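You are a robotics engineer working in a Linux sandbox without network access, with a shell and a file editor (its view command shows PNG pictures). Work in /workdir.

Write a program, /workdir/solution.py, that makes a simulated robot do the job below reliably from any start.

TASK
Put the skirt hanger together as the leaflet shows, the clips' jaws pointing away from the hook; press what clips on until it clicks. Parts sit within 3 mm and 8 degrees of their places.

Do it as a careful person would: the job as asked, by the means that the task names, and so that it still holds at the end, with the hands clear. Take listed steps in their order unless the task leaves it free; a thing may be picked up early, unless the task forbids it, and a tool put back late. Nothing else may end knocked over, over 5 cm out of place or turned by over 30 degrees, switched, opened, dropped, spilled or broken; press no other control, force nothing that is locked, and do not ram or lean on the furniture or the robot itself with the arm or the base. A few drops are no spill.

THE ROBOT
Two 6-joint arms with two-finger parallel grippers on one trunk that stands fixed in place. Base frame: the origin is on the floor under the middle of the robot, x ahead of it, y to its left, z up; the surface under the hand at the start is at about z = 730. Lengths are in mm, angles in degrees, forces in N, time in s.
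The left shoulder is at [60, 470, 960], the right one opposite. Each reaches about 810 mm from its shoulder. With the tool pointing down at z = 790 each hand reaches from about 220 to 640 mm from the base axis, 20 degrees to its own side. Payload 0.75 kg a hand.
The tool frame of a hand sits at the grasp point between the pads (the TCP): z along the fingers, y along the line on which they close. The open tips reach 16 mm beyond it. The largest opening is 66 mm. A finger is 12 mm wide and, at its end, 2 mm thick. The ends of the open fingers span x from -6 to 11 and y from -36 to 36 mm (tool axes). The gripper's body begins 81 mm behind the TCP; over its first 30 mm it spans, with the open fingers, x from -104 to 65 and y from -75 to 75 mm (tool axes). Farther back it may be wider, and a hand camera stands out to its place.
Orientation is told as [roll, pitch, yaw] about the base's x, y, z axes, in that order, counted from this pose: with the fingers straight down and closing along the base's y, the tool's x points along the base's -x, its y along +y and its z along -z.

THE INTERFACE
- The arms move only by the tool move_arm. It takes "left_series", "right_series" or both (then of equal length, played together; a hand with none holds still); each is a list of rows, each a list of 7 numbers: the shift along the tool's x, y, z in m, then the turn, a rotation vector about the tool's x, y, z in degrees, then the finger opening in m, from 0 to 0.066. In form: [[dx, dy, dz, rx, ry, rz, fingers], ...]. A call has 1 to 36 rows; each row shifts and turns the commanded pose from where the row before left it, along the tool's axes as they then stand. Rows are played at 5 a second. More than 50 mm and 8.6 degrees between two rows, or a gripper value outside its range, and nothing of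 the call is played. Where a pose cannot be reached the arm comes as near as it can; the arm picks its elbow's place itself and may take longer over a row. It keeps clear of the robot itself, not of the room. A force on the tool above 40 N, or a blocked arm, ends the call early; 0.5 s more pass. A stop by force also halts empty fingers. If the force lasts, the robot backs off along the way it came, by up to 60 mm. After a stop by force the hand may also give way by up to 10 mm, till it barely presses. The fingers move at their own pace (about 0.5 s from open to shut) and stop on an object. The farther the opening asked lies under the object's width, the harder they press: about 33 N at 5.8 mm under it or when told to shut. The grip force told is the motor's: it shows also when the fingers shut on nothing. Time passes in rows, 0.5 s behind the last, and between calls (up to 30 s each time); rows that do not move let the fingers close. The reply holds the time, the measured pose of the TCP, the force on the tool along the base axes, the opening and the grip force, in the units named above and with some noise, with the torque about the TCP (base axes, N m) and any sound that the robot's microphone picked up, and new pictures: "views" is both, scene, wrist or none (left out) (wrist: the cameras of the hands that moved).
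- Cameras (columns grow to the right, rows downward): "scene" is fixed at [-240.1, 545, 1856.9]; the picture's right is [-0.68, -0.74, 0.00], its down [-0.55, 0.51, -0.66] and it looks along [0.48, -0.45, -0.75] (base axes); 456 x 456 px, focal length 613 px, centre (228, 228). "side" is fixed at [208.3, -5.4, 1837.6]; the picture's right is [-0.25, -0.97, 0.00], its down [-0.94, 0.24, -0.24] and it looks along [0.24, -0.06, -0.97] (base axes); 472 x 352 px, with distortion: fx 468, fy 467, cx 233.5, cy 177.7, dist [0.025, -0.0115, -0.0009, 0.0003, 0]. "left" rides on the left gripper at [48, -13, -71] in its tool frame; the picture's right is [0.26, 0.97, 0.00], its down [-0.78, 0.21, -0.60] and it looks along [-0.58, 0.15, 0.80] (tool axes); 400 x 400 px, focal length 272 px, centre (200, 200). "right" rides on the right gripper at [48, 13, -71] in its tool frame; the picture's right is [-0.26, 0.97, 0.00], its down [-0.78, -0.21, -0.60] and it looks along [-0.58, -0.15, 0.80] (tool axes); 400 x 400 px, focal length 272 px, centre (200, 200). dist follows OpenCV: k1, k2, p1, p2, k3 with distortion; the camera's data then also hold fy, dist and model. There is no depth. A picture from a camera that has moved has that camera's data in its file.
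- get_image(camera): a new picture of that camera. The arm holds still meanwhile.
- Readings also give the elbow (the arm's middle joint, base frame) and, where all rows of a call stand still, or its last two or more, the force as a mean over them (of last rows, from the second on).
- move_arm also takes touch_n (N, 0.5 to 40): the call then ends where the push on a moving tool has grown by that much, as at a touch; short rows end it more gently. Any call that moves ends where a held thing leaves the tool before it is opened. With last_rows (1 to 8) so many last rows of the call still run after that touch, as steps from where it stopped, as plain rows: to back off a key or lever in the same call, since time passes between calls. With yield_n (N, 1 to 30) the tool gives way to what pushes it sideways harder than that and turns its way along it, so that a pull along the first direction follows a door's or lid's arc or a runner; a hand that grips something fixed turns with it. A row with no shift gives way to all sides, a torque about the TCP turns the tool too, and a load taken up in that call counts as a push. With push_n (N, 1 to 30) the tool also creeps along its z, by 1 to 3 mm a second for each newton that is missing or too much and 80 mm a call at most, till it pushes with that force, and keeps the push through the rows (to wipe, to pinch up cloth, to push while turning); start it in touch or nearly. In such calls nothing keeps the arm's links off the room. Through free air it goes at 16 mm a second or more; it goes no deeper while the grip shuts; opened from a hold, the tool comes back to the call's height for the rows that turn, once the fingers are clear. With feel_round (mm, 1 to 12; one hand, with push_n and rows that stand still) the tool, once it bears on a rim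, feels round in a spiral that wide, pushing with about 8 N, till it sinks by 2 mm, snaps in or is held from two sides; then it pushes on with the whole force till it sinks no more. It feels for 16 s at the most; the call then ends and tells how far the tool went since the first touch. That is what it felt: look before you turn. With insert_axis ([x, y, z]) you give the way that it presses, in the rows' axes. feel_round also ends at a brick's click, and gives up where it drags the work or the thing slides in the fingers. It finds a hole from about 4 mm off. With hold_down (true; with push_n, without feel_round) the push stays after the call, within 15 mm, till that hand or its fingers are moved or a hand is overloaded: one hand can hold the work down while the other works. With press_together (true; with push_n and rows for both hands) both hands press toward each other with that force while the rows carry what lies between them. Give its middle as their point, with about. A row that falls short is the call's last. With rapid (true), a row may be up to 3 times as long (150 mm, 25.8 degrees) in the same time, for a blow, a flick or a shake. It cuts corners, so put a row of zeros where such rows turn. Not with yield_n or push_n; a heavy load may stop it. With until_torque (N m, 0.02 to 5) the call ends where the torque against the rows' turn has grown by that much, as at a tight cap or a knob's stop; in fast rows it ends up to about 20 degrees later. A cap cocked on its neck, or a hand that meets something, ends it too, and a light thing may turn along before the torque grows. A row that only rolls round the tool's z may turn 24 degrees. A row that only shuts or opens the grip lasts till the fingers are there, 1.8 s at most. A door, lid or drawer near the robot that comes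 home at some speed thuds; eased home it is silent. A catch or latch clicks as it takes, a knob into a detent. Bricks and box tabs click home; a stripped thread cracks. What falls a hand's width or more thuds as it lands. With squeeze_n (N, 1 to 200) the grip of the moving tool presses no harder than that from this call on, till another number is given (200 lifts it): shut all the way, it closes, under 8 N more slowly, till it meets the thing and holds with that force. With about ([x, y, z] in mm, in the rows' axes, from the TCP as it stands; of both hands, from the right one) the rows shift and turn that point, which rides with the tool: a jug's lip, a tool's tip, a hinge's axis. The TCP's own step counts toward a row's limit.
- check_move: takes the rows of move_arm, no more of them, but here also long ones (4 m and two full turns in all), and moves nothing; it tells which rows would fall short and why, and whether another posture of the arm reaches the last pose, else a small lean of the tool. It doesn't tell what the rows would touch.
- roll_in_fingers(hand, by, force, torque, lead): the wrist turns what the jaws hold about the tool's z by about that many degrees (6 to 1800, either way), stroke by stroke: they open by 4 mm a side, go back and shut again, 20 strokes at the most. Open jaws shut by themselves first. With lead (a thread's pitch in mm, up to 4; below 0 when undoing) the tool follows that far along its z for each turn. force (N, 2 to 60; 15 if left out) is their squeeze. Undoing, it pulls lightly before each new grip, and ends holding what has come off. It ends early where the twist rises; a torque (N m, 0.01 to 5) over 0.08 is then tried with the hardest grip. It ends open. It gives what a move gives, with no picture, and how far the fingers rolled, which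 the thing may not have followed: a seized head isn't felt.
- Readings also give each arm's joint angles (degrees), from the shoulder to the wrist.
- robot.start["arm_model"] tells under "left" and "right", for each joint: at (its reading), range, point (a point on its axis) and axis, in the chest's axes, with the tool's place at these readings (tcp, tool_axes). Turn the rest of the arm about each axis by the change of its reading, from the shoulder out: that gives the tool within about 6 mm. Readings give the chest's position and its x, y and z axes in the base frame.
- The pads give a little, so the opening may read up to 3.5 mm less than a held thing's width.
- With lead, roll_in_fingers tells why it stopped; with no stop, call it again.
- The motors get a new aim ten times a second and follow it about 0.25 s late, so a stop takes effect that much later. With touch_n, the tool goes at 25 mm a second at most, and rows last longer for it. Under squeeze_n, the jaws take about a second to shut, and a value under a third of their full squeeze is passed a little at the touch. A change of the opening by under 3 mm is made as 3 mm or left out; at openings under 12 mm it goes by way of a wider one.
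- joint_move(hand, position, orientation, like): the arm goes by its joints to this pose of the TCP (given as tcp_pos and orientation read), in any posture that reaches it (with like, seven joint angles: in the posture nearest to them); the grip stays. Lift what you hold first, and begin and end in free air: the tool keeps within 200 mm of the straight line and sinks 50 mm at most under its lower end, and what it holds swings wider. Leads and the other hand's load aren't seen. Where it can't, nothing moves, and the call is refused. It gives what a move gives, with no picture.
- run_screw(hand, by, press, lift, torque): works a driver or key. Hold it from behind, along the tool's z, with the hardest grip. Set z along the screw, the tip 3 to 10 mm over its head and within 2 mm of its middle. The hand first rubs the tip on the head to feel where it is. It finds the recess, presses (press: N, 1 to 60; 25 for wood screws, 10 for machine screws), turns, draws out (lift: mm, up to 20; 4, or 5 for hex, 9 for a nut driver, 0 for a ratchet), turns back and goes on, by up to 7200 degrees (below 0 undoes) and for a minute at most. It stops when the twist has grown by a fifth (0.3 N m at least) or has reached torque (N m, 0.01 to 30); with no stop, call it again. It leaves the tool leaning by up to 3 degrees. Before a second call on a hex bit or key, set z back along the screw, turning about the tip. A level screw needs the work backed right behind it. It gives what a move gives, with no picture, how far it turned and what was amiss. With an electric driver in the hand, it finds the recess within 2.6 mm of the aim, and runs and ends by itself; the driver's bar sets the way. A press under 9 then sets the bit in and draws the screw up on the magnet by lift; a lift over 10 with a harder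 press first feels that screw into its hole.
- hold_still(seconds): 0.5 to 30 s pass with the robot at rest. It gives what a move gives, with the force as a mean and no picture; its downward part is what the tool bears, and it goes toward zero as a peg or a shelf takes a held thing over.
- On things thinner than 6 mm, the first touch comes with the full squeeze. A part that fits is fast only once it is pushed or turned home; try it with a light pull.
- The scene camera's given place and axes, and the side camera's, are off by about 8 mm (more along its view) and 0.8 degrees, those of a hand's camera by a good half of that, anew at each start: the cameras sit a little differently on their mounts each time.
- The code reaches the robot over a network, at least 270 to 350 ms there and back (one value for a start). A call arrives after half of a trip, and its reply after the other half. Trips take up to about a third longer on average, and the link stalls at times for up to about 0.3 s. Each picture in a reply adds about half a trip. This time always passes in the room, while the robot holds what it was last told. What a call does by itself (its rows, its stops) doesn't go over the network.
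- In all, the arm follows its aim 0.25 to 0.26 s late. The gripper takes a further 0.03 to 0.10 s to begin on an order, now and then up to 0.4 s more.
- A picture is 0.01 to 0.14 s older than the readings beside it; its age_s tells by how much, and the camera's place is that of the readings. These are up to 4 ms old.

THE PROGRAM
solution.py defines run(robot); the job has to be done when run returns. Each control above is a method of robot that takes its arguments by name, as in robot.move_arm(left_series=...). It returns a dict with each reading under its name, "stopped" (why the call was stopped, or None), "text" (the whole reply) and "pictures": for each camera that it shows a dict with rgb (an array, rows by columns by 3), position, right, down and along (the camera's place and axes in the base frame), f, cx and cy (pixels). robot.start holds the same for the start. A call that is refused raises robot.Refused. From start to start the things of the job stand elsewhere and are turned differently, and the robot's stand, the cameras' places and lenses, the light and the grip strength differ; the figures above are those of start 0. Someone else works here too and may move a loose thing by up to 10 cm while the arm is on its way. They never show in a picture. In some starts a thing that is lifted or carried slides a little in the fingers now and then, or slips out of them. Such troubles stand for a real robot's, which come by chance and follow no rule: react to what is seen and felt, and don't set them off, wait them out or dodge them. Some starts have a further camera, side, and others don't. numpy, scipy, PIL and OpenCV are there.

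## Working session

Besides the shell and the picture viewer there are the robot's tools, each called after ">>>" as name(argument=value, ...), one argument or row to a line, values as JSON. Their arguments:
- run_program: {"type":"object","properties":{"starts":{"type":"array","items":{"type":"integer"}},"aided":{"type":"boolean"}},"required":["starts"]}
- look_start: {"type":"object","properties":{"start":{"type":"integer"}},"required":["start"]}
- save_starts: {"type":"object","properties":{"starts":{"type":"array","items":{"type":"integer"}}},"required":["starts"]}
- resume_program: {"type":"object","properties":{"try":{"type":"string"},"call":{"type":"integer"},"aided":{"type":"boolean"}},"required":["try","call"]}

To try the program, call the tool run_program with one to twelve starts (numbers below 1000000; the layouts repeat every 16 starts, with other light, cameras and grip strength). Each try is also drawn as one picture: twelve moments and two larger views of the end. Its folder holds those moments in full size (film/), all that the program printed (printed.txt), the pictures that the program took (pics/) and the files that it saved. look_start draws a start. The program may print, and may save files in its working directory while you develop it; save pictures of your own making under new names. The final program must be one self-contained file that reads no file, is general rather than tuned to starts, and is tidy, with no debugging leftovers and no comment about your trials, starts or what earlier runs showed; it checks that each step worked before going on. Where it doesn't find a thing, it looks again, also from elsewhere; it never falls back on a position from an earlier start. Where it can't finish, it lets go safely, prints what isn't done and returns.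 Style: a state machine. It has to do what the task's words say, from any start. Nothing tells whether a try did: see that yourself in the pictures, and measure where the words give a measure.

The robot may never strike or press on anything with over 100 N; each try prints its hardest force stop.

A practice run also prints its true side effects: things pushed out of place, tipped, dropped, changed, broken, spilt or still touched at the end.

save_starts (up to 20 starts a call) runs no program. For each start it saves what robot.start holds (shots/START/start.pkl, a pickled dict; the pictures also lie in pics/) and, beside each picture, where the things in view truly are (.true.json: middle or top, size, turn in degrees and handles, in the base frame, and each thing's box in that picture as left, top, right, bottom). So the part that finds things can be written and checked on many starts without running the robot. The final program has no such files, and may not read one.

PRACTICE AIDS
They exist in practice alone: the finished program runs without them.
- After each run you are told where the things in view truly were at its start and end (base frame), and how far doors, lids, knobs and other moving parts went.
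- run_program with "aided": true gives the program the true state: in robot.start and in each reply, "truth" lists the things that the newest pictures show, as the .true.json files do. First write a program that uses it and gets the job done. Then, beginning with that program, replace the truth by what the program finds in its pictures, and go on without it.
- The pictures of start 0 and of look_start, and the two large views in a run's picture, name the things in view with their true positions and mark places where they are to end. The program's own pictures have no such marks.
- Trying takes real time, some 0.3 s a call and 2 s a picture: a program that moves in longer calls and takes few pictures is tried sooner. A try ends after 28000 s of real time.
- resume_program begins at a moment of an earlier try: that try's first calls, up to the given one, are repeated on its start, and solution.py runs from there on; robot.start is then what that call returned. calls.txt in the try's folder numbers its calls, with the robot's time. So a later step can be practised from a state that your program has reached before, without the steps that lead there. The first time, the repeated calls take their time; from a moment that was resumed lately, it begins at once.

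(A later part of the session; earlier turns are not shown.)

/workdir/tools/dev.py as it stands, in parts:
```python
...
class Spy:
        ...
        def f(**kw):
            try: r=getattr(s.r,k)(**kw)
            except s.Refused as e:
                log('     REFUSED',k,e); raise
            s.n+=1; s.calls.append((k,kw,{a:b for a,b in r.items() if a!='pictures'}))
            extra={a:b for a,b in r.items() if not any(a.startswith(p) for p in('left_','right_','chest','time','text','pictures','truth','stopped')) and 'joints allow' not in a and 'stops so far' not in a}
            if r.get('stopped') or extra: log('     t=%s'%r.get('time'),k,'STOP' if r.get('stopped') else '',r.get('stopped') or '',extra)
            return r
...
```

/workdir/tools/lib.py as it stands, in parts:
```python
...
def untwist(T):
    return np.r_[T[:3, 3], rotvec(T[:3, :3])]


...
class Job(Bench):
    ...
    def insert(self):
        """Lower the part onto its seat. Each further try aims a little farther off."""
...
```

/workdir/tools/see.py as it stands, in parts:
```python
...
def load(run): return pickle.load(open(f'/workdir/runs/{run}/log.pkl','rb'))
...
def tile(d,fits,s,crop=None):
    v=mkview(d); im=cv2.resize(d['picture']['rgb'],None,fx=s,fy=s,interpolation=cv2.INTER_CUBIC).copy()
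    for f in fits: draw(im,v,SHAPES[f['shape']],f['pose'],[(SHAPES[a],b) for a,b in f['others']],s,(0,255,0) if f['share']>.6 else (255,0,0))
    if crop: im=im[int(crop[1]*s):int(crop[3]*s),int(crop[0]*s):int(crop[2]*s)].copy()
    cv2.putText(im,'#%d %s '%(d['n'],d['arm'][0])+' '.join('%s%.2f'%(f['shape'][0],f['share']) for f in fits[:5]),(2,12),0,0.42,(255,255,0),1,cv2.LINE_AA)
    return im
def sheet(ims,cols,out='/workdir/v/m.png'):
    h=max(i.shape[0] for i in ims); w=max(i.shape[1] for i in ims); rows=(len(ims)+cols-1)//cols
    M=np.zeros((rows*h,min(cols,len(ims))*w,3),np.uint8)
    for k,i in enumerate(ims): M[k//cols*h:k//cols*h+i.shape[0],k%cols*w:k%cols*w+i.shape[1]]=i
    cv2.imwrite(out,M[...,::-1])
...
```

>>> run_program(
  starts=[1,2,3,4,5,6,7,8,9,10],
  aided=true,
)

```text
start 1: the program ran to its end; ended at 1528 s after 311 calls; force stops 0; side effects: none; picture: runs/031_start1/film.png
truly, at the start (base frame, mm): hanger frame middle [434.0, -60.0, 741.0], turned -20.0 degrees; clip bar middle [450.0, 180.0, 748.0], turned 0.0 degrees; clip bar middle [450.0, 223.0, 748.0], turned 0.0 degrees; clip bar middle [450.0, 266.0, 748.0], turned 0.0 degrees; side strip middle [450.0, 310.0, 747.0], turned -90.0 degrees; side strip middle [450.0, 356.0, 747.0], turned -90.0 degrees; skirt clip middle [334.0, -331.0, 745.0], turned -82.0 degrees; skirt clip middle [339.0, -404.0, 745.0], turned -91.0 degrees; skirt clip middle [344.0, -480.0, 745.0], turned -84.0 degrees; skirt clip middle [412.0, -325.0, 745.0], turned -82.0 degrees; skirt clip middle [405.0, -414.0, 745.0], turned -96.0 degrees; skirt clip middle [422.0, -475.0, 745.0], turned -84.0 degrees; hanger hook middle [534.0, -336.0, 746.0], turned -86.0 degrees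; head plate middle [480.0, -455.0, 739.0], turned -86.0 degrees; size marker middle [531.0, -452.0, 743.0], turned -86.0 degrees; corner cap middle [580.0, -419.0, 742.0], turned 4.0 degrees
truly, at the end (base frame, mm): hanger frame middle [371.0, -95.0, 741.0], turned -89.0 degrees; clip bar middle [389.0, 405.0, 752.0], turned 91.0 degrees; clip bar middle [450.0, 223.0, 748.0], turned 0.0 degrees; clip bar middle [450.0, 266.0, 748.0], turned 0.0 degrees; side strip middle [450.0, 310.0, 747.0], turned -90.0 degrees; side strip middle [450.0, 356.0, 748.0], turned -90.0 degrees; skirt clip middle [334.0, -331.0, 745.0], turned -82.0 degrees; skirt clip middle [339.0, -404.0, 745.0], turned -91.0 degrees; skirt clip middle [344.0, -480.0, 745.0], turned -84.0 degrees; skirt clip middle [412.0, -325.0, 745.0], turned -82.0 degrees; skirt clip middle [405.0, -414.0, 745.0], turned -96.0 degrees; skirt clip middle [422.0, -475.0, 745.0], turned -84.0 degrees; hanger hook middle [534.0, -336.0, 746.0], turned -86.0 degrees; head plate middle [480.0, -455.0, 739.0], turned -86.0 degrees; size marker middle [531.0, -452.0, 743.0], turned -86.0 degrees; corner cap middle [580.0, -419.0, 742.0], turned 4.0 degrees
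Not done: bar, bar, bar, strip, strip, clip, clip, clip, clip, clip, clip, hook, plate, marker, cap, cap

start 2: the program ran to its end; ended at 1970 s after 661 calls; force stops 0; side effects: none; picture: runs/031_start2/film.png
truly, at the start (base frame, mm): hanger frame middle [418.0, -64.0, 741.0], turned -132.0 degrees; clip bar middle [450.0, 180.0, 748.0], turned 0.0 degrees; clip bar middle [450.0, 223.0, 748.0], turned 0.0 degrees; clip bar middle [450.0, 266.0, 748.0], turned 0.0 degrees; side strip middle [450.0, 310.0, 747.0], turned -90.0 degrees; side strip middle [450.0, 356.0, 747.0], turned -90.0 degrees; skirt clip middle [335.0, -321.0, 745.0], turned -86.0 degrees; skirt clip middle [335.0, -394.0, 745.0], turned -95.0 degrees; skirt clip middle [335.0, -470.0, 745.0], turned -88.0 degrees; skirt clip middle [413.0, -321.0, 745.0], turned -86.0 degrees; skirt clip middle [408.0, -394.0, 745.0], turned -27.0 degrees; skirt clip middle [413.0, -470.0, 745.0], turned -88.0 degrees; hanger hook middle [534.0, -340.0, 746.0], turned -90.0 degrees; head plate middle [472.0, -455.0, 739.0], turned -90.0 degrees; size marker middle [523.0, -455.0, 743.0], turned -90.0 degrees; corner cap middle [563.0, -462.0, 742.0], turned -109.0 degrees
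truly, at the end (base frame, mm): hanger frame middle [364.0, -90.0, 741.0], turned -91.0 degrees; clip bar middle [400.0, -91.0, 743.0], turned -91.0 degrees; clip bar middle [340.0, -90.0, 743.0], turned -91.0 degrees; clip bar middle [280.0, -89.0, 743.0], turned -91.0 degrees; side strip middle [338.0, -225.0, 749.0], turned -91.0 degrees; side strip middle [341.0, 45.0, 749.0], turned -91.0 degrees; skirt clip middle [390.0, -15.0, 743.0], turned -91.0 degrees; skirt clip middle [328.0, -165.0, 743.0], turned -90.0 degrees; skirt clip middle [270.0, -14.0, 743.0], turned -90.0 degrees; skirt clip middle [388.0, -165.0, 743.0], turned -92.0 degrees; skirt clip middle [330.0, -15.0, 743.0], turned -91.0 degrees; skirt clip middle [268.0, -164.0, 743.0], turned -92.0 degrees; hanger hook middle [494.0, -92.0, 741.0], turned -91.0 degrees; head plate middle [480.0, -69.0, 746.0], turned -89.0 degrees; size marker middle [523.0, -455.0, 743.0], turned -90.0 degrees; corner cap middle [563.0, -462.0, 742.0], turned -109.0 degrees
Not done: plate, marker, cap, cap

start 3: the program ran to its end; ended at 1511 s after 310 calls; force stops 0; side effects: none; picture: runs/031_start3/film.png
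truly, at the start (base frame, mm): hanger frame middle [399.0, -101.0, 741.0], turned -87.0 degrees; clip bar middle [450.0, 180.0, 748.0], turned 0.0 degrees; clip bar middle [450.0, 223.0, 748.0], turned 0.0 degrees; clip bar middle [450.0, 266.0, 748.0], turned 0.0 degrees; side strip middle [450.0, 310.0, 747.0], turned -90.0 degrees; side strip middle [450.0, 356.0, 747.0], turned -90.0 degrees; skirt clip middle [335.0, -321.0, 745.0], turned -86.0 degrees; skirt clip middle [335.0, -394.0, 745.0], turned -95.0 degrees; skirt clip middle [335.0, -470.0, 745.0], turned -88.0 degrees; skirt clip middle [413.0, -321.0, 745.0], turned -86.0 degrees; skirt clip middle [413.0, -394.0, 745.0], turned -95.0 degrees; skirt clip middle [413.0, -470.0, 745.0], turned -88.0 degrees; hanger hook middle [534.0, -340.0, 746.0], turned -90.0 degrees; head plate middle [472.0, -455.0, 739.0], turned -90.0 degrees; size marker middle [523.0, -455.0, 743.0], turned -90.0 degrees; corner cap middle [575.0, -425.0, 742.0], turned 0.0 degrees
truly, at the end (base frame, mm): hanger frame middle [375.0, -94.0, 741.0], turned -90.0 degrees; clip bar middle [417.0, 399.0, 753.0], turned 92.0 degrees; clip bar middle [450.0, 223.0, 748.0], turned 0.0 degrees; clip bar middle [450.0, 266.0, 748.0], turned 0.0 degrees; side strip middle [450.0, 310.0, 747.0], turned -90.0 degrees; side strip middle [450.0, 356.0, 747.0], turned -90.0 degrees; skirt clip middle [335.0, -321.0, 745.0], turned -86.0 degrees; skirt clip middle [335.0, -394.0, 745.0], turned -95.0 degrees; skirt clip middle [335.0, -470.0, 745.0], turned -88.0 degrees; skirt clip middle [413.0, -321.0, 745.0], turned -86.0 degrees; skirt clip middle [413.0, -394.0, 745.0], turned -95.0 degrees; skirt clip middle [413.0, -470.0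, 745.0], turned -88.0 degrees; hanger hook middle [534.0, -340.0, 746.0], turned -90.0 degrees; head plate middle [472.0, -455.0, 739.0], turned -90.0 degrees; size marker middle [523.0, -455.0, 743.0], turned -90.0 degrees; corner cap middle [575.0, -425.0, 742.0], turned 0.0 degrees
Not done: bar, bar, bar, strip, strip, clip, clip, clip, clip, clip, clip, hook, plate, marker, cap, cap

start 4: the program ran to its end; ended at 1581 s after 322 calls; force stops 0; side effects: none; picture: runs/031_start4/film.png
truly, at the start (base frame, mm): hanger frame middle [500.0, -30.0, 741.0], turned 92.0 degrees; clip bar middle [433.0, 180.0, 748.0], turned -2.0 degrees; clip bar middle [434.0, 223.0, 748.0], turned -2.0 degrees; clip bar middle [436.0, 266.0, 748.0], turned -2.0 degrees; side strip middle [437.0, 310.0, 747.0], turned -92.0 degrees; side strip middle [438.0, 356.0, 747.0], turned -92.0 degrees; skirt clip middle [334.0, -349.0, 745.0], turned -81.0 degrees; skirt clip middle [341.0, -422.0, 745.0], turned -90.0 degrees; skirt clip middle [348.0, -498.0, 745.0], turned -83.0 degrees; skirt clip middle [412.0, -342.0, 745.0], turned -81.0 degrees; skirt clip middle [415.0, -440.0, 745.0], turned -54.0 degrees; skirt clip middle [426.0, -491.0, 745.0], turned -83.0 degrees; hanger hook middle [535.0, -350.0, 746.0], turned -85.0 degrees; head plate middle [483.0, -471.0, 739.0], turned -85.0 degrees; size marker middle [534.0, -466.0, 743.0], turned -85.0 degrees; corner cap middle [568.0, -429.0, 742.0], turned 26.0 degrees
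truly, at the end (base frame, mm): hanger frame middle [365.0, -104.0, 741.0], turned -90.0 degrees; clip bar middle [410.0, 391.0, 754.0], turned 90.0 degrees; clip bar middle [434.0, 223.0, 748.0], turned -2.0 degrees; clip bar middle [436.0, 266.0, 748.0], turned -2.0 degrees; side strip middle [437.0, 310.0, 747.0], turned -92.0 degrees; side strip middle [439.0, 355.0, 747.0], turned -92.0 degrees; skirt clip middle [334.0, -349.0, 745.0], turned -81.0 degrees; skirt clip middle [341.0, -422.0, 745.0], turned -90.0 degrees; skirt clip middle [348.0, -498.0, 745.0], turned -83.0 degrees; skirt clip middle [412.0, -342.0, 745.0], turned -81.0 degrees; skirt clip middle [415.0, -440.0, 745.0], turned -54.0 degrees; skirt clip middle [426.0, -491.0, 745.0], turned -83.0 degrees; hanger hook middle [535.0, -350.0, 746.0], turned -85.0 degrees; head plate middle [483.0, -471.0, 739.0], turned -85.0 degrees; size marker middle [534.0, -466.0, 743.0], turned -85.0 degrees; corner cap middle [568.0, -429.0, 742.0], turned 26.0 degrees
Not done: bar, bar, bar, strip, strip, clip, clip, clip, clip, clip, clip, hook, plate, marker, cap, cap

start 5: the program ran to its end; ended at 1328 s after 336 calls; force stops 0; side effects: none; picture: runs/031_start5/film.png
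truly, at the start (base frame, mm): hanger frame middle [443.0, -58.0, 741.0], turned -34.0 degrees; clip bar middle [450.0, 180.0, 748.0], turned 0.0 degrees; clip bar middle [450.0, 223.0, 748.0], turned 0.0 degrees; clip bar middle [450.0, 266.0, 748.0], turned 0.0 degrees; side strip middle [450.0, 310.0, 747.0], turned -90.0 degrees; side strip middle [450.0, 356.0, 747.0], turned -90.0 degrees; skirt clip middle [331.0, -322.0, 745.0], turned -86.0 degrees; skirt clip middle [330.0, -395.0, 745.0], turned -95.0 degrees; skirt clip middle [329.0, -472.0, 745.0], turned -88.0 degrees; skirt clip middle [409.0, -322.0, 745.0], turned -86.0 degrees; skirt clip middle [408.0, -396.0, 745.0], turned -95.0 degrees; skirt clip middle [407.0, -472.0, 745.0], turned -88.0 degrees; hanger hook middle [530.0, -343.0, 746.0], turned -90.0 degrees; head plate middle [466.0, -457.0, 739.0], turned -90.0 degrees; size marker middle [517.0, -458.0, 743.0], turned -90.0 degrees; corner cap middle [570.0, -428.0, 742.0], turned 0.0 degrees
truly, at the end (base frame, mm): hanger frame middle [367.0, -104.0, 741.0], turned -90.0 degrees; clip bar middle [420.0, 141.0, 747.0], turned -21.0 degrees; clip bar middle [403.0, -104.0, 743.0], turned -90.0 degrees; clip bar middle [353.0, 111.0, 750.0], turned 90.0 degrees; side strip middle [451.0, 310.0, 747.0], turned -90.0 degrees; side strip middle [451.0, 356.0, 747.0], turned -90.0 degrees; skirt clip middle [331.0, -322.0, 745.0], turned -86.0 degrees; skirt clip middle [330.0, -395.0, 745.0], turned -95.0 degrees; skirt clip middle [329.0, -472.0, 745.0], turned -88.0 degrees; skirt clip middle [409.0, -322.0, 745.0], turned -86.0 degrees; skirt clip middle [408.0, -396.0, 745.0], turned -95.0 degrees; skirt clip middle [407.0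, -472.0, 745.0], turned -88.0 degrees; hanger hook middle [530.0, -343.0, 746.0], turned -90.0 degrees; head plate middle [466.0, -457.0, 739.0], turned -90.0 degrees; size marker middle [517.0, -458.0, 743.0], turned -90.0 degrees; corner cap middle [570.0, -428.0, 742.0], turned 0.0 degrees
Not done: bar, bar, strip, strip, clip, clip, clip, clip, clip, clip, hook, plate, marker, cap, cap

start 6: the program ran to its end; ended at 1375 s after 294 calls; force stops 0; side effects: none; picture: runs/031_start6/film.png
truly, at the start (base frame, mm): hanger frame middle [353.0, -116.0, 741.0], turned -81.0 degrees; clip bar middle [400.0, 130.0, 748.0], turned 0.0 degrees; clip bar middle [400.0, 173.0, 748.0], turned 0.0 degrees; clip bar middle [400.0, 216.0, 748.0], turned 0.0 degrees; side strip middle [400.0, 260.0, 747.0], turned -90.0 degrees; side strip middle [400.0, 306.0, 747.0], turned -90.0 degrees; skirt clip middle [285.0, -371.0, 745.0], turned -86.0 degrees; skirt clip middle [285.0, -444.0, 745.0], turned -95.0 degrees; skirt clip middle [285.0, -520.0, 745.0], turned -88.0 degrees; skirt clip middle [365.0, -385.0, 745.0], turned 135.0 degrees; skirt clip middle [363.0, -444.0, 745.0], turned -95.0 degrees; skirt clip middle [363.0, -520.0, 745.0], turned -88.0 degrees; hanger hook middle [484.0, -390.0, 746.0], turned -90.0 degrees; head plate middle [422.0, -505.0, 739.0], turned -90.0 degrees; size marker middle [473.0, -505.0, 743.0], turned -90.0 degrees; corner cap middle [525.0, -475.0, 742.0], turned 0.0 degrees
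truly, at the end (base frame, mm): hanger frame middle [372.0, -115.0, 741.0], turned -90.0 degrees; clip bar middle [337.0, 351.0, 750.0], turned 150.0 degrees; clip bar middle [400.0, 173.0, 748.0], turned 0.0 degrees; clip bar middle [415.0, 418.0, 748.0], turned 94.0 degrees; side strip middle [400.0, 264.0, 747.0], turned -90.0 degrees; side strip middle [400.0, 306.0, 747.0], turned -90.0 degrees; skirt clip middle [285.0, -371.0, 745.0], turned -86.0 degrees; skirt clip middle [285.0, -444.0, 745.0], turned -95.0 degrees; skirt clip middle [285.0, -520.0, 745.0], turned -88.0 degrees; skirt clip middle [365.0, -385.0, 745.0], turned 135.0 degrees; skirt clip middle [363.0, -444.0, 745.0], turned -95.0 degrees; skirt clip middle [363.0, -520.0, 745.0], turned -88.0 degrees; hanger hook middle [484.0, -390.0, 746.0], turned -90.0 degrees; head plate middle [422.0, -505.0, 739.0], turned -90.0 degrees; size marker middle [473.0, -505.0, 743.0], turned -90.0 degrees; corner cap middle [525.0, -475.0, 742.0], turned 0.0 degrees
Not done: bar, bar, bar, strip, strip, clip, clip, clip, clip, clip, clip, hook, plate, marker, cap, cap

start 7: the program ran to its end; ended at 1084 s after 377 calls; force stops 0; side effects: none; picture: runs/031_start7/film.png
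truly, at the start (base frame, mm): hanger frame middle [511.0, -78.0, 741.0], turned 97.0 degrees; clip bar middle [450.0, 180.0, 748.0], turned 0.0 degrees; clip bar middle [450.0, 223.0, 748.0], turned 0.0 degrees; clip bar middle [450.0, 266.0, 748.0], turned 0.0 degrees; side strip middle [450.0, 310.0, 747.0], turned -90.0 degrees; side strip middle [450.0, 356.0, 747.0], turned -90.0 degrees; skirt clip middle [335.0, -321.0, 745.0], turned -86.0 degrees; skirt clip middle [335.0, -394.0, 745.0], turned -95.0 degrees; skirt clip middle [335.0, -470.0, 745.0], turned -88.0 degrees; skirt clip middle [411.0, -322.0, 745.0], turned 108.0 degrees; skirt clip middle [411.0, -412.0, 745.0], turned -83.0 degrees; skirt clip middle [413.0, -470.0, 745.0], turned -88.0 degrees; hanger hook middle [534.0, -340.0, 746.0], turned -90.0 degrees; head plate middle [472.0, -455.0, 739.0], turned -90.0 degrees; size marker middle [523.0, -455.0, 743.0], turned -90.0 degrees; corner cap middle [637.0, -506.0, 737.0], turned 12.0 degrees
truly, at the end (base frame, mm): hanger frame middle [385.0, -96.0, 741.0], turned -92.0 degrees; clip bar middle [421.0, -96.0, 743.0], turned 88.0 degrees; clip bar middle [332.0, -91.0, 743.0], turned -92.0 degrees; clip bar middle [331.0, -90.0, 753.0], turned 88.0 degrees; side strip middle [450.0, 310.0, 747.0], turned -90.0 degrees; side strip middle [450.0, 356.0, 747.0], turned -90.0 degrees; skirt clip middle [335.0, -321.0, 745.0], turned -86.0 degrees; skirt clip middle [335.0, -394.0, 745.0], turned -95.0 degrees; skirt clip middle [335.0, -470.0, 745.0], turned -88.0 degrees; skirt clip middle [411.0, -322.0, 745.0], turned 108.0 degrees; skirt clip middle [411.0, -412.0, 745.0], turned -83.0 degrees; skirt clip middle [413.0, -470.0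, 745.0], turned -88.0 degrees; hanger hook middle [534.0, -340.0, 746.0], turned -90.0 degrees; head plate middle [472.0, -455.0, 739.0], turned -90.0 degrees; size marker middle [523.0, -455.0, 743.0], turned -90.0 degrees; corner cap middle [637.0, -506.0, 737.0], turned 12.0 degrees
Not done: bar, bar, strip, strip, clip, clip, clip, clip, clip, clip, hook, plate, marker, cap, cap

start 8: the program ran to its end; ended at 1585 s after 354 calls; force stops 0; side effects: none; picture: runs/031_start8/film.png
truly, at the start (base frame, mm): hanger frame middle [399.0, -151.0, 741.0], turned 169.0 degrees; clip bar middle [400.0, 80.0, 748.0], turned 0.0 degrees; clip bar middle [400.0, 123.0, 748.0], turned 0.0 degrees; clip bar middle [400.0, 166.0, 748.0], turned 0.0 degrees; side strip middle [400.0, 210.0, 747.0], turned -90.0 degrees; side strip middle [400.0, 256.0, 747.0], turned -90.0 degrees; skirt clip middle [285.0, -421.0, 745.0], turned -86.0 degrees; skirt clip middle [285.0, -494.0, 745.0], turned -95.0 degrees; skirt clip middle [285.0, -570.0, 745.0], turned -88.0 degrees; skirt clip middle [359.0, -435.0, 745.0], turned 12.0 degrees; skirt clip middle [363.0, -494.0, 745.0], turned -95.0 degrees; skirt clip middle [363.0, -570.0, 745.0], turned -88.0 degrees; hanger hook middle [484.0, -440.0, 746.0], turned -90.0 degrees; head plate middle [422.0, -555.0, 739.0], turned -90.0 degrees; size marker middle [473.0, -555.0, 743.0], turned -90.0 degrees; corner cap middle [525.0, -525.0, 742.0], turned 0.0 degrees
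truly, at the end (base frame, mm): hanger frame middle [376.0, -130.0, 741.0], turned -90.0 degrees; clip bar middle [411.0, -130.0, 743.0], turned -91.0 degrees; clip bar middle [319.0, -93.0, 741.0], turned 89.0 degrees; clip bar middle [416.0, 389.0, 741.0], turned 90.0 degrees; side strip middle [400.0, 210.0, 747.0], turned -90.0 degrees; side strip middle [399.0, 256.0, 747.0], turned -90.0 degrees; skirt clip middle [285.0, -421.0, 745.0], turned -86.0 degrees; skirt clip middle [285.0, -494.0, 745.0], turned -95.0 degrees; skirt clip middle [285.0, -570.0, 745.0], turned -88.0 degrees; skirt clip middle [359.0, -435.0, 745.0], turned 12.0 degrees; skirt clip middle [363.0, -494.0, 745.0], turned -95.0 degrees; skirt clip middle [363.0, -570.0, 745.0], turned -88.0 degrees; hanger hook middle [484.0, -440.0, 746.0], turned -90.0 degrees; head plate middle [422.0, -555.0, 739.0], turned -90.0 degrees; size marker middle [473.0, -555.0, 743.0], turned -90.0 degrees; corner cap middle [525.0, -525.0, 742.0], turned 0.0 degrees
Not done: bar, bar, strip, strip, clip, clip, clip, clip, clip, clip, hook, plate, marker, cap, cap

start 9: the program ran to its end; ended at 1517 s after 312 calls; force stops 0; side effects: none; picture: runs/031_start9/film.png
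truly, at the start (base frame, mm): hanger frame middle [408.0, -63.0, 741.0], turned -98.0 degrees; clip bar middle [450.0, 180.0, 748.0], turned 0.0 degrees; clip bar middle [450.0, 223.0, 748.0], turned 0.0 degrees; clip bar middle [450.0, 266.0, 748.0], turned 0.0 degrees; side strip middle [450.0, 310.0, 747.0], turned -90.0 degrees; side strip middle [450.0, 356.0, 747.0], turned -90.0 degrees; skirt clip middle [335.0, -321.0, 745.0], turned -86.0 degrees; skirt clip middle [335.0, -394.0, 745.0], turned -95.0 degrees; skirt clip middle [335.0, -470.0, 745.0], turned -88.0 degrees; skirt clip middle [413.0, -321.0, 745.0], turned -86.0 degrees; skirt clip middle [413.0, -394.0, 745.0], turned -95.0 degrees; skirt clip middle [413.0, -470.0, 745.0], turned -88.0 degrees; hanger hook middle [534.0, -340.0, 746.0], turned -90.0 degrees; head plate middle [472.0, -455.0, 739.0], turned -90.0 degrees; size marker middle [523.0, -455.0, 743.0], turned -90.0 degrees; corner cap middle [595.0, -415.0, 742.0], turned 112.0 degrees
truly, at the end (base frame, mm): hanger frame middle [370.0, -95.0, 741.0], turned -90.0 degrees; clip bar middle [418.0, 391.0, 753.0], turned 90.0 degrees; clip bar middle [450.0, 223.0, 748.0], turned 0.0 degrees; clip bar middle [450.0, 266.0, 748.0], turned 0.0 degrees; side strip middle [450.0, 310.0, 747.0], turned -90.0 degrees; side strip middle [451.0, 355.0, 747.0], turned -90.0 degrees; skirt clip middle [335.0, -321.0, 745.0], turned -86.0 degrees; skirt clip middle [335.0, -394.0, 745.0], turned -95.0 degrees; skirt clip middle [335.0, -470.0, 745.0], turned -88.0 degrees; skirt clip middle [413.0, -321.0, 745.0], turned -86.0 degrees; skirt clip middle [413.0, -394.0, 745.0], turned -95.0 degrees; skirt clip middle [413.0, -470.0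, 745.0], turned -88.0 degrees; hanger hook middle [534.0, -340.0, 746.0], turned -90.0 degrees; head plate middle [472.0, -455.0, 739.0], turned -90.0 degrees; size marker middle [523.0, -455.0, 743.0], turned -90.0 degrees; corner cap middle [595.0, -415.0, 742.0], turned 112.0 degrees
Not done: bar, bar, bar, strip, strip, clip, clip, clip, clip, clip, clip, hook, plate, marker, cap, cap

start 10: the program ran to its end; ended at 1415 s after 300 calls; force stops 0; side effects: none; picture: runs/031_start10/film.png
truly, at the start (base frame, mm): hanger frame middle [390.0, -46.0, 741.0], turned -40.0 degrees; clip bar middle [400.0, 180.0, 748.0], turned 0.0 degrees; clip bar middle [400.0, 223.0, 748.0], turned 0.0 degrees; clip bar middle [400.0, 266.0, 748.0], turned 0.0 degrees; side strip middle [400.0, 310.0, 747.0], turned -90.0 degrees; side strip middle [400.0, 356.0, 747.0], turned -90.0 degrees; skirt clip middle [284.0, -324.0, 745.0], turned -86.0 degrees; skirt clip middle [283.0, -397.0, 745.0], turned -95.0 degrees; skirt clip middle [283.0, -474.0, 745.0], turned -88.0 degrees; skirt clip middle [362.0, -325.0, 745.0], turned -86.0 degrees; skirt clip middle [361.0, -398.0, 745.0], turned -95.0 degrees; skirt clip middle [361.0, -474.0, 745.0], turned -88.0 degrees; hanger hook middle [483.0, -345.0, 746.0], turned -90.0 degrees; head plate middle [420.0, -459.0, 739.0], turned -90.0 degrees; size marker middle [471.0, -460.0, 743.0], turned -90.0 degrees; corner cap middle [523.0, -430.0, 742.0], turned 0.0 degrees
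truly, at the end (base frame, mm): hanger frame middle [373.0, -98.0, 741.0], turned -90.0 degrees; clip bar middle [301.0, -99.0, 743.0], turned 90.0 degrees; clip bar middle [412.0, 394.0, 753.0], turned 89.0 degrees; clip bar middle [400.0, 266.0, 748.0], turned 0.0 degrees; side strip middle [400.0, 310.0, 747.0], turned -90.0 degrees; side strip middle [400.0, 356.0, 747.0], turned -90.0 degrees; skirt clip middle [284.0, -324.0, 745.0], turned -86.0 degrees; skirt clip middle [283.0, -397.0, 745.0], turned -95.0 degrees; skirt clip middle [283.0, -474.0, 745.0], turned -88.0 degrees; skirt clip middle [362.0, -325.0, 745.0], turned -86.0 degrees; skirt clip middle [361.0, -398.0, 745.0], turned -95.0 degrees; skirt clip middle [361.0, -474.0, 745.0], turned -88.0 degrees; hanger hook middle [483.0, -345.0, 746.0], turned -90.0 degrees; head plate middle [420.0, -459.0, 739.0], turned -90.0 degrees; size marker middle [471.0, -460.0, 743.0], turned -90.0 degrees; corner cap middle [523.0, -430.0, 742.0], turned 0.0 degrees
Not done: bar, bar, bar, strip, strip, clip, clip, clip, clip, clip, clip, hook, plate, marker, cap, cap
```

```bash
cd /workdir; python3 tools/sum.py 031 | cut -c1-420; sed -n '/MARK ready/,$p' runs/031_start3/out.txt | head -40 | cut -c1-150
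```

```text
031_start1 re:60 || ff*29 STOP@306 #311 END 0 t= 1528.1 cpu 152
031_start2 re:64 1:37 2:36 3:41 4:48 5:21 6:19 7:23 8:24 9:26 10:24 11:26 12:20 || ff*18 STOP@579 SETBA@580 DROPP@581 s aside ff*6 STOP@658 #661 END 12 t= 1969.6 cpu 134
031_start3 re:63 || ff*29 STOP@305 #310 END 0 t= 1510.9 cpu 153
031_start4 re:64 || ff*29 STOP@317 #322 END 0 t= 1580.9 cpu 153
031_start5 re:64 1:59[STOP@72 SETBA@73 DROPP@74 s t1] || STOP@132 SETBA@133 DROPP@134 s ff*19 STOP@308 SETBA@309 DROPP@310 s SETBA@325 s #336 END 1 t= 1327.6 cpu 93
031_start6 re:59 || ff*22 STOP@243 SETBA@244 DROPP@245 s ff*4 STOP@289 #294 END 0 t= 1375.1 cpu 122
031_start7 re:68 1:114[ff*3 t5] || CAUGH@202 ff s ff aside aside aside aside aside aside aside aside CAUGH@364 ff s #377 END 1 t= 1083.9 cpu 35
031_start8 re:64 1:53[STOP@74 SETBA@75 DROPP@76 s] || ff*16 STOP@256 SETBA@257 DROPP@258 s ff*9 STOP@349 #354 END 1 t= 1585.1 cpu 125
031_start9 re:58 || ff*29 STOP@307 #312 END 0 t= 1517.0 cpu 152
031_start10 re:61 || ff*18 STOP@219 SETBA@220 DROPP@221 s aside ff*7 STOP@295 #300 END 0 t= 1414.4 cpu 125
#63 MARK ready t= 215.2 cpu 10
#63 STATE choose bar
#63 move left 18.6 (450.0 176.0 743.0 y0.0 t0.0) (8.0 0.0 12.5 y0.0 t164.0) False
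#63 STATE inspect bar
#65 inspect 0.95 316.2 (450.6 177.2 745.4 y-0.2 t0.9) true(450 180 743 y0 t0)
#65 level (451.1 177.5 743.1 y-0.1 t0.0) 743.0
#65 STATE pick bar
#68 at [ 0.14 -0.96 -0.37  0.24  0.03  0.06] [-4.2  2.5  3. ] 26.8
#69 grip 10.8 [-6.9  3.4  1.5]
#69 appears [-0.65  0.16 -1.14  0.02 -0.89  0.04] 0.94
#69 STATE lift bar
#70 STATE carry bar
#71 held 0.92 187.63 [-0.02 -0.12 -0.54 -0.05  0.3  -0.11] 10.8
#71 see frame left 27.81 0.8 [-1.1  -0.29 -1.19  0.32  0.03  0.14]
#71 see frame left 27.81 0.8 [-1.42  0.14 -1.2   0.33  0.02  0.32]
#71 STATE find_frame bar
#75 search 0.88 [370. -96.] -89.9
#76 sight right 536.51 0.91 [ 0.34  2.94 -0.17  0.05 -0.02 -0.48]
#77 sight right 534.81 0.9 [-0.37 -0.01 -0.14 -0.25  0.19  0.04]
#77 STATE bring_frame bar
#77 STATE carry bar
#79 held 0.87 185.42 [-0.02 -0.12 -0.62 -0.06  0.24 -0.09] 10.8
#79 see frame left 14.43 0.87 [-0.72  0.84 -0.    0.   -0.    0.07]
#79 see frame left 14.47 0.77 [ 1.04 -1.21 -0.01  0.   -0.01 -0.93]
#79 STATE find_frame bar
#83 search 0.88 [370. -96.] -89.9
#84 sight right 286.59 0.69 [-0.44  2.32  1.67  0.89  1.05 -0.26]
#85 sight right 592.85 0.88 [ 0.03  2.05 -1.83  0.04 -0.65 -0.34]
#85 STATE bring_frame bar
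#85 STATE carry bar
#87 held 0.89 186.48 [-0.23 -0.11 -0.41 -0.02  0.16 -0.09] 10.8
#87 see frame left 15.48 0.9 [ 0.93  0.95 -0.02  0.   -0.01 -0.03]
#87 see frame left 15.48 0.9 [ 0.45  1.68 -0.01  0.   -0.01  0.29]
#87 STATE find_frame bar
#91 search 0.89 [370. -96.] -89.9
#92 sight right 304.29 0.93 [-0.72  2.93  1.62  0.19 -0.21 -0.57]
#93 sight right 500.22 0.93 [ 0.78  0.03  0.06 -0.03 -0.02  0.04]
#93 STATE bring_frame bar
#93 STATE carry bar
#95 held 0.9 188.01 [-0.41 -0.11 -0.34  0.01  0.17 -0.1 ] 10.8
```

```bash
cd /workdir; python3 - <<'E'
import sys; sys.path.insert(0,'/workdir/tools')
from see import *
ims=[]
for run,ns in (('031_start3',(65,69,71,79)),('031_start2',None),('031_start7',None)):
    calls,DATA,V,F=load(run)
    if ns is None:
        ns=sorted({V[f['view']]['n'] for f in F if f['shape'].startswith('hanger') and V[f['view']]['arm']=='left' and V[f['view']]['n']>66})[:4]
    for n in ns:
        ks=[k for k,d in enumerate(V) if d['n']==n]
        ims.append(tile(V[ks[0]],[f for f in F if f['view'] in ks],0.8)); print(run,n,untwist(V[ks[0]]['tool'])[:3])
sheet(ims,4)
E
grep -E "^#(6[4-9]|7[0-9]|8[0-9]|9[0-9]|10[0-2]) " runs/031_start2/out.txt | grep -v STATE | cut -c1-130
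```

```text
031_start3 65 [362.35 177.03 786.86]
031_start3 69 [459.18 177.04 756.24]
031_start3 71 [300.23 -85.77 780.55]
031_start3 79 [297.65 -84.98 777.11]
031_start2 72 [332.79  23.65 784.87]
031_start2 111 [330.76  22.1  782.57]
031_start2 145 [334.14  22.2  780.37]
031_start2 193 [377.98  26.11 773.89]
031_start7 82 [299.56 -88.57 781.39]
031_start7 90 [298.25 -85.48 773.82]
031_start7 98 [295.32 -88.18 771.52]
031_start7 106 [301.54 -86.53 774.27]
#64 error [-1.29 -0.3   0.31  0.4   1.88 -1.5   5.84 -3.16 -0.33 -0.17  0.25 -0.03 -0.37]
#64 MARK ready t= 218.1 cpu 10
#64 move left 18.69 (460.0 168.0 743.0 y-2.2 t0.0) (-2.9 0.0 14.4 y0.0 t156.0) False
#66 inspect 0.87 219.33 (462.3 171.3 745.5 y-0.7 t0.7) true(450 180 743 y0 t0)
#66 level (462.8 171.6 743.1 y-0.7 t0.0) 743.0
#69 at [ 1.87 -0.32 -0.08  0.08  0.25  0.14] [-0.5 -0.3  2.5] 26.8
#70 grip 10.9 [ 2.3 -1.2  3.8]
#70 appears [-0.44  0.02 -0.97  0.13 -1.19  0.03] 0.79
#72 held 0.87 119.8 [ 0.47  0.18  0.7   0.12  0.04 -0.02] 10.9
#72 see frame left 320.5 0.77 [ 0.05  2.   -0.59  0.48  0.17  0.34]
#72 see frame left 320.4 0.79 [ 0.06  0.1  -0.04  0.   -0.04  0.03]
#76 laid [-1.5  -1.43 -1.34 -0.21  0.38  0.07]
#78 move right 1.47 (318.7 -102.1 737.8 y90.0 t0.1) (3.8 0.0 14.2 y0.0 t180.0) True
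#80 inspect 0.92 317.98 (317.1 -100.3 737.7 y90.1 t0.3) true(311 -94 738 y-89 t0)
#80 level (317.1 -100.5 737.8 y90.1 t0.0) 737.85
#87 at [-0.29 -0.2  -0.04  0.05 -0.06 -0.26] [1.  1.4 1.9] 26.8
#88 grip 10.9 [-0.7 -0.3  2.7]
#88 appears [ 0.5  -0.03 -0.23  0.   -0.6  -0.07] 0.89
#90 held 0.93 104.78 [ 0.47 -0.12  0.06  0.01 -0.14  0.08] 10.9
#90 see frame right 279.23 0.9 [ 0.29 -0.68 -0.1  -0.11 -0.21 -0.25]
#90 see frame right 281.78 0.88 [-0.08  0.09 -0.21  0.    0.15 -0.  ]
#94 hover [ 0.6  -0.01 14.53 -0.03 -0.09 -0.  ] bias(-1.0 -0.1 -0.1 y-0.0)
#95 probe [-1.78  1.93  4.37  0.49  0.5   0.  ] [-2.8 -1.8  2.3]
#96 down [-0.62  1.14  0.42  0.28  0.21 -0.  ] [-6.  -6.9  8.1]
#96 IN bar 0
#97 press [-0.06  0.69  0.26  0.07 -0.09 -0.01] [-1.8 -1.8 15.2]
#101 see frame right 532.11 0.9 [ 1.27 -0.56  0.8   0.   -0.03 -0.21]
#101 CHECK bar 0.93 [ 0.76  0.55  0.19 -0.01 -0.53  0.08] true(401 -94 738 y-89 t0)
#101 MARK 1 t= 300.1 cpu 11
#101 move left 18.64 (460.0 210.0 743.0 y0.0 t0.0) (-2.9 0.0 14.4 y0.0 t156.0) False
```

View /workdir/v/m.png

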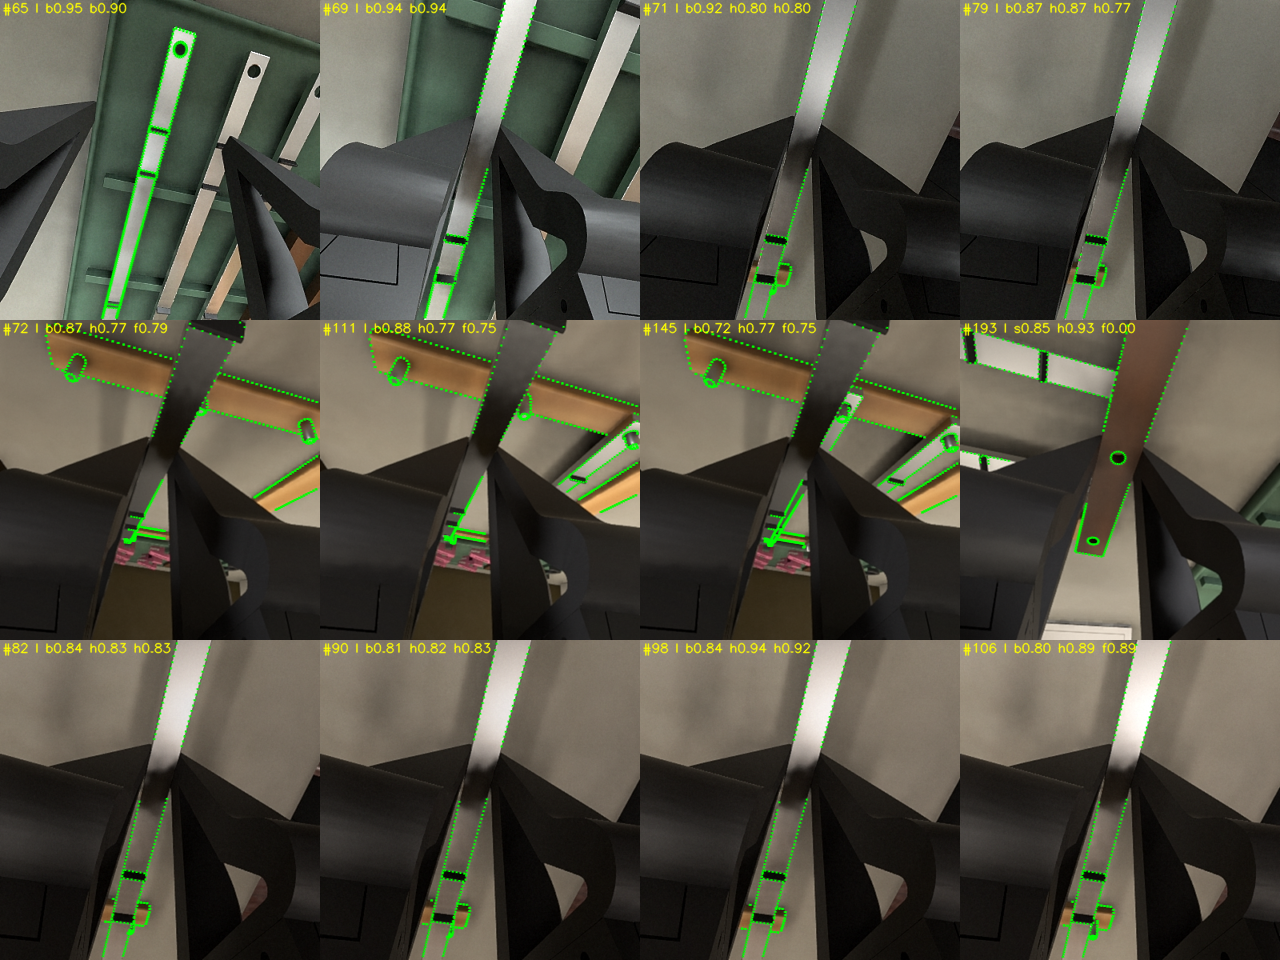

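```bash
cd /workdir; sed -n '/MARK 12/,$p' runs/031_start2/out.txt | grep -v -E "sight|search|bring_frame" | head -24 | cut -c1-150; echo; sed -n '/MARK 1 /,$p' runs/031_start7/out.txt | grep -v -E "sight|search |bring_frame|STATE|appears|grip|level" | head -60 | cut -c1-130
```

```text
#409 MARK 12 t= 942.0 cpu 21
#409 STATE choose plate
#409 move right 2.6 (468.0 -466.0 735.0 y-91.1 t0.0) (-3.8 0.0 18.2 y0.0 t180.0) True
#409 STATE inspect plate
#410 inspect 0.84 210.1 (470.9 -465.0 733.5 y-91.2 t0.6) true(472 -455 735 y-90 t0)
#410 level (470.8 -465.7 735.0 y-91.6 t0.0) 735.0
#410 STATE pick plate
#418 at [-0.24  3.06  1.79 -0.54  0.1   0.24] [ 0.1 -0.1  3.7] 38.8
#419 grip 22.8 [ 0.1 -1.2  5.1]
#419 appears [-0.09 -0.54  0.64  0.7  -0.92 -0.72] 0.78
#419 STATE lift plate
#420 STATE carry plate
#421 held 0.9 209.31 [-0.22  0.63 -1.88  0.75  2.4   0.31] 22.8
#421 SLID [-0.   0.  -0.   0.   2.4  0. ]
#421 see frame right 534.56 0.39 [-0.51 -1.05 -0.98  0.04 -0.03 -0.3 ]
#421 see frame right 492.43 0.39 [ 0.68  0.16  0.43  0.1  -0.08  0.43]
#421 STATE find_frame plate
#427 STATE carry plate
#429 held 0.84 210.85 [-0.06  0.59 -1.85  0.95  2.4   0.35] 22.8
#429 SLID [-0.   0.  -0.   0.   2.4  0. ]
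#429 see frame right 492.25 0.46 [-0.35 -0.15 -0.27 -0.01  0.08 -0.42]
#429 see frame right 63.93 0.69 [ 1.08  1.    0.28  0.01 -0.09  0.58]
#429 STATE insert plate
#437 hover [-0.68 -0.84  9.96 -0.04 -0.07  0.19] bias(3.3 -4.6 2.0 y0.2)

#182 MARK 1 t= 532.8 cpu 19
#182 move left 18.72 (448.0 218.0 743.0 y0.0 t0.0) (-2.9 0.0 14.4 y0.0 t156.0) False
#184 inspect 0.93 224.12 (450.2 217.2 743.9 y-0.6 t0.6) true(450 223 743 y0 t0)
#187 at [-0.61 -0.28 -0.39  0.06 -0.05  0.04] [-2.7  3.   3. ] 26.8
#190 held 0.94 107.27 [ 0.51 -0.04 -0.53  0.03 -0.08  0.06] 10.9
#190 see frame left 333.84 0.66 [-0.52  1.06 -0.28 -0.06  0.11 -0.18]
#190 see frame left 255.5 0.78 [ 0.03 -0.8  -0.01  0.14 -0.02  0.15]
#193 laid [ 0.29  1.73  0.26  0.14 -0.04 -0.24]
#195 move right 1.46 (316.7 -103.3 737.5 y87.7 t0.0) (3.8 0.0 14.2 y0.0 t180.0) True
#197 inspect 0.9 318.44 (318.3 -103.3 737.5 y87.4 t0.5) true(323 -99 738 y-92 t0)
#200 at [-1.49 -0.28 -0.14  0.11 -0.16  0.49] [-1.6 -5.3  2.4] 26.8
#202 see frame right 19.66 1.0 [ 1.06  1.14  0.12  0.02 -0.03 -0.23]
#202 CAUGHT
#213 found 0.41 (414.0 -254.0 743.0 y177.8 t0.0)
#213 found 0.41 (478.0 -132.0 730.0 y86.4 t0.0)
#213 move right 1.37 (414.0 -254.0 743.0 y-2.2 t0.0) (3.8 0.0 14.2 y0.0 t180.0) True
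#214 inspect 0.27 317.36 (413.9 -256.4 743.4 y-2.9 t0.0) true(412 -101 738 y89 t0)
#214 move right 1.76 (478.0 -132.0 730.0 y-93.6 t0.0) (-3.8 0.0 14.2 y0.0 t180.0) True
#215 inspect 0.33 309.63 (473.9 -133.2 740.5 y-92.2 t17.5) true(412 -101 738 y89 t0)
#215 move left 18.82 (448.0 262.0 743.0 y180.0 t0.0) (-8.0 0.0 12.5 y180.0 t164.0) False
#217 inspect 0.97 325.52 (449.7 259.5 744.0 y179.3 t0.8) true(450 266 743 y0 t0)
#220 at [ 0.29 -1.15 -0.16 -0.23  0.04 -0.07] [-2.1  1.3  1.8] 26.8
#223 held 0.9 221.54 [-0.32  0.    0.12 -0.03  0.18 -0.13] 10.9
#223 see frame left 29.57 0.92 [-0.66  0.29 -0.04  0.01 -0.03  0.15]
#223 see frame left 29.57 0.92 [-0.87  0.66 -0.05  0.01 -0.04  0.3 ]
#232 held 0.9 220.66 [-0.38 -0.01  0.14 -0.04  0.12 -0.19] 10.9
#232 see frame left 40.99 0.84 [ 0.37 -1.16 -0.08  0.01 -0.06  0.35]
#232 see frame left 41.07 0.84 [ 0.21  0.01  0.07 -0.01  0.04 -0.01]
#236 laid [ 2.38  1.08  9.47  0.59 -0.67  0.09]
#238 move right 1.47 (315.6 -104.9 737.6 y87.9 t0.0) (3.8 0.0 14.2 y0.0 t180.0) True
#240 inspect 0.81 309.48 (317.7 -106.1 748.0 y87.8 t0.4) true(324 -101 748 y89 t0)
#244 at [ 0.47 -1.3   0.39  0.2  -0.05 -0.08] [-4.6 -5.6  2.5] 26.8
#246 see frame right 46.55 0.91 [ 2.24  4.67  0.08  0.03 -0.01 -0.27]
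#247 held 0.97 75.43 [ 0.19 -0.29  0.44 -0.24  0.33 -0.36] 10.9
#247 see frame right 129.59 0.72 [-0.57 -1.16 -0.6  -0.06  0.06  0.07]
#247 see frame right 128.18 0.67 [-0.11  0.11  0.48  0.02 -0.03  0.05]
#250 laid [-3.53  2.22 10.07  0.46  0.52  0.43]
#252 move right 1.49 (319.2 -106.5 737.5 y87.8 t0.0) (3.8 0.0 14.2 y0.0 t180.0) True
#253 inspect 0.89 305.91 (322.0 -101.7 747.2 y88.1 t0.6) true(329 -99 738 y-92 t0)
#256 at [-1.95 -0.06 -0.38 -0.   -0.09 -0.16] [-1.2  0.7  2.4] 26.8
#258 see frame right 67.2 1.0 [ 0.31  1.5  -0.06 -0.08 -0.05  0.14]
#259 held 0.98 73.88 [ 0.07 -0.26  0.18 -0.23  0.16 -0.36] 10.9
#259 see frame right 137.45 0.68 [-0.41 -1.38 -0.29  0.06  0.08 -0.15]
#259 see frame right 137.5 0.71 [-0.07  0.06  0.36  0.02 -0.03  0.03]
#262 laid [-2.41  2.82  9.46  0.36  0.16  0.37]
#264 move right 1.49 (319.3 -106.3 737.6 y87.8 t0.0) (3.8 0.0 14.2 y0.0 t180.0) True
#265 inspect 0.71 316.43 (323.4 -103.3 743.9 y87.9 t1.1) true(329 -97 748 y89 t0)
#271 at [ 0.22  0.06 -0.78  0.07 -0.09  0.12] [-3.3 -5.5  2.3] 26.8
#273 see frame right 57.48 1.0 [-1.24  2.19  0.04 -0.03 -0.01  0.13]
#274 held 0.99 74.38 [-0.01 -0.09 -0.08 -0.03 -0.71 -0.04] 11.2
#274 see frame right 150.41 0.73 [ 0.47 -1.67 -0.39  0.01  0.02 -0.15]
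#274 see frame right 149.03 0.73 [-0.08  0.21  0.33  0.02  0.    0.05]
#279 laid [-2.12  1.48  6.11  0.42  0.45 -0.28]
#281 move right 1.49 (320.1 -105.5 737.5 y87.8 t0.0) (3.8 0.0 14.2 y0.0 t180.0) True
#282 inspect 0.91 320.34 (321.7 -103.9 747.6 y87.5 t0.8) true(328 -99 748 y-92 t0)
#287 at [ 1.12  0.01 -0.5  -0.22  0.2   0.27] [-0.3 -0.6  2.6] 26.8
#289 see frame right 62.12 0.94 [-1.52  2.59  0.1  -0.01 -0.01  0.11]
#290 held 0.93 74.06 [ 0.06 -0.16  0.05  0.01 -0.73  0.07] 10.9
#290 see frame right 149.28 0.72 [-0.8  -1.31 -0.33 -0.01  0.07 -0.13]
#290 see frame right 149.3 0.71 [-0.03  0.17  0.24  0.02 -0.05  0.06]
```

```bash
cd /workdir; grep -h "STOP" runs/031_start*/out.txt | cut -c1-260 | awk '{$1="";$2="";print}' | sort | uniq -c | sort -rn | head; for s in 5 8; do sed -n '/MARK ready/,$p' runs/031_start$s/out.txt | grep -v -E "sight|search |bring_frame|STATE|level" | head -19 | cut -c1-130; done
```

```text
      3   move_arm STOP stopped in row 16 (left hand): the force on the tool changed by as much as was asked; the commanded pose now lies on the row's line, as far along as the tool got {}
      2   move_arm STOP stopped in row 6 (left hand): the held thing left the tool; the commanded pose is now the measured one {}
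      2   move_arm STOP stopped in row 15 (left hand): the force on the tool changed by as much as was asked; the commanded pose now lies on the row's line, as far along as the tool got {}
      1   move_arm STOP stopped in row 7 (right hand): the held thing left the tool; the commanded pose is now the measured one {}
      1   move_arm STOP stopped in row 5 (right hand): the force on the tool changed by as much as was asked; the commanded pose now lies on the row's line, as far along as the tool got {}
      1   move_arm STOP stopped in row 3 (left hand): the held thing left the tool; the commanded pose is now the measured one {}
      1   move_arm STOP stopped in row 25 (left hand): the held thing left the tool; the commanded pose is now the measured one {}
      1   move_arm STOP stopped in row 24 (left hand): the held thing left the tool; the commanded pose is now the measured one {}
      1   move_arm STOP stopped in row 18 (left hand): the force on the tool changed by as much as was asked; the commanded pose now lies on the row's line, as far along as the tool got {}
      1   move_arm STOP stopped in row 17 (left hand): the force on the tool changed by as much as was asked; the commanded pose now lies on the row's line, as far along as the tool got {}
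#64 MARK ready t= 204.5 cpu 10
#64 move left 18.89 (450.0 178.0 743.0 y0.0 t0.0) (-2.9 0.0 14.4 y0.0 t156.0) False
#66 inspect 0.81 230.38 (450.6 179.5 745.1 y0.3 t0.8) true(450 180 743 y0 t0)
#69 at [-1.31 -1.19 -1.06  0.23 -0.14 -0.06] [-1.5  2.3  2.5] 26.8
#70 grip 10.9 [-3.2  3.4  3.2]
#70 appears [-0.57  0.16 -1.31  0.03 -0.63  0.15] 0.98
#72      t=227.6 move_arm STOP stopped in row 11 (left hand): the held thing left the tool; the commanded pose is now the measured
#73 SETBACK carry:1506 travel:813 go:768 play:749
#74 DROPPED (407.9 126.2 787.1 y-29.0 t0.7)
#78 found 0.48 (604.0 230.0 730.0 y0.0 t0.0)
#78 found 0.43 (296.0 228.0 730.0 y0.0 t0.0)
#78 found 0.41 (452.0 130.0 730.0 y0.0 t0.0)
#78 move left 18.76 (604.0 230.0 730.0 y0.0 t0.0) (-2.9 0.0 14.4 y0.0 t156.0) False
#79 inspect 0.47 203.45 (608.4 225.5 740.2 y1.0 t2.3) true(450 223 743 y0 t0)
#79 move left 19.06 (296.0 228.0 730.0 y0.0 t0.0) (8.0 0.0 12.5 y0.0 t164.0) False
#80 inspect 0.27 284.96 (278.0 221.2 740.6 y0.6 t0.3) true(419 143 733 y-21 t9)
#80 move left 18.89 (452.0 130.0 730.0 y0.0 t0.0) (-2.9 0.0 14.4 y0.0 t156.0) False
#81 inspect 0.31 225.82 (451.0 134.2 728.1 y0.4 t0.1) true(419 143 733 y-21 t9)
#81 move left 18.9 (450.0 222.0 743.0 y0.0 t0.0) (-2.9 0.0 14.4 y0.0 t156.0) False
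#64 MARK ready t= 253.5 cpu 10
#64 move left 20.48 (394.0 82.0 743.0 y0.0 t0.0) (-2.9 0.0 14.4 y0.0 t156.0) False
#66 inspect 0.9 225.3 (396.0 81.6 743.4 y0.1 t0.5) true(400 80 743 y0 t0)
#71 at [ 1.1   0.58 -0.25 -0.04 -0.15  0.1 ] [ 1.3 -0.7  2.4] 26.8
#72 grip 10.9 [-0.6  1.3  3.6]
#72 appears [-0.01  0.01 -0.13  0.02 -0.26  0.08] 0.92
#74      t=277.0 move_arm STOP stopped in row 6 (left hand): the held thing left the tool; the commanded pose is now the measured 
#75 SETBACK carry:1506 travel:813 go:768 play:749
#76 DROPPED (384.5 81.6 781.9 y-10.6 t3.3)
#80 found 0.82 (398.0 84.0 730.0 y175.3 t0.0)
#80 found 0.64 (440.0 32.0 730.0 y0.0 t0.0)
#80 found 0.45 (480.0 -102.0 730.0 y88.9 t0.0)
#80 found 0.45 (556.0 174.0 730.0 y0.0 t0.0)
#80 found 0.44 (434.0 -102.0 730.0 y88.9 t0.0)
#80 found 0.43 (548.0 128.0 743.0 y0.0 t0.0)
#80 found 0.42 (248.0 126.0 730.0 y0.0 t0.0)
#80 move left 20.46 (398.0 84.0 730.0 y-4.7 t0.0) (-2.9 0.0 14.4 y0.0 t156.0) False
#81 inspect 0.91 232.0 (389.6 85.0 743.0 y-5.3 t0.6) true(394 83 743 y-5 t0)
#82 inspect 0.92 229.85 (389.4 85.3 743.6 y-5.2 t0.5) true(394 83 743 y-5 t0)
```

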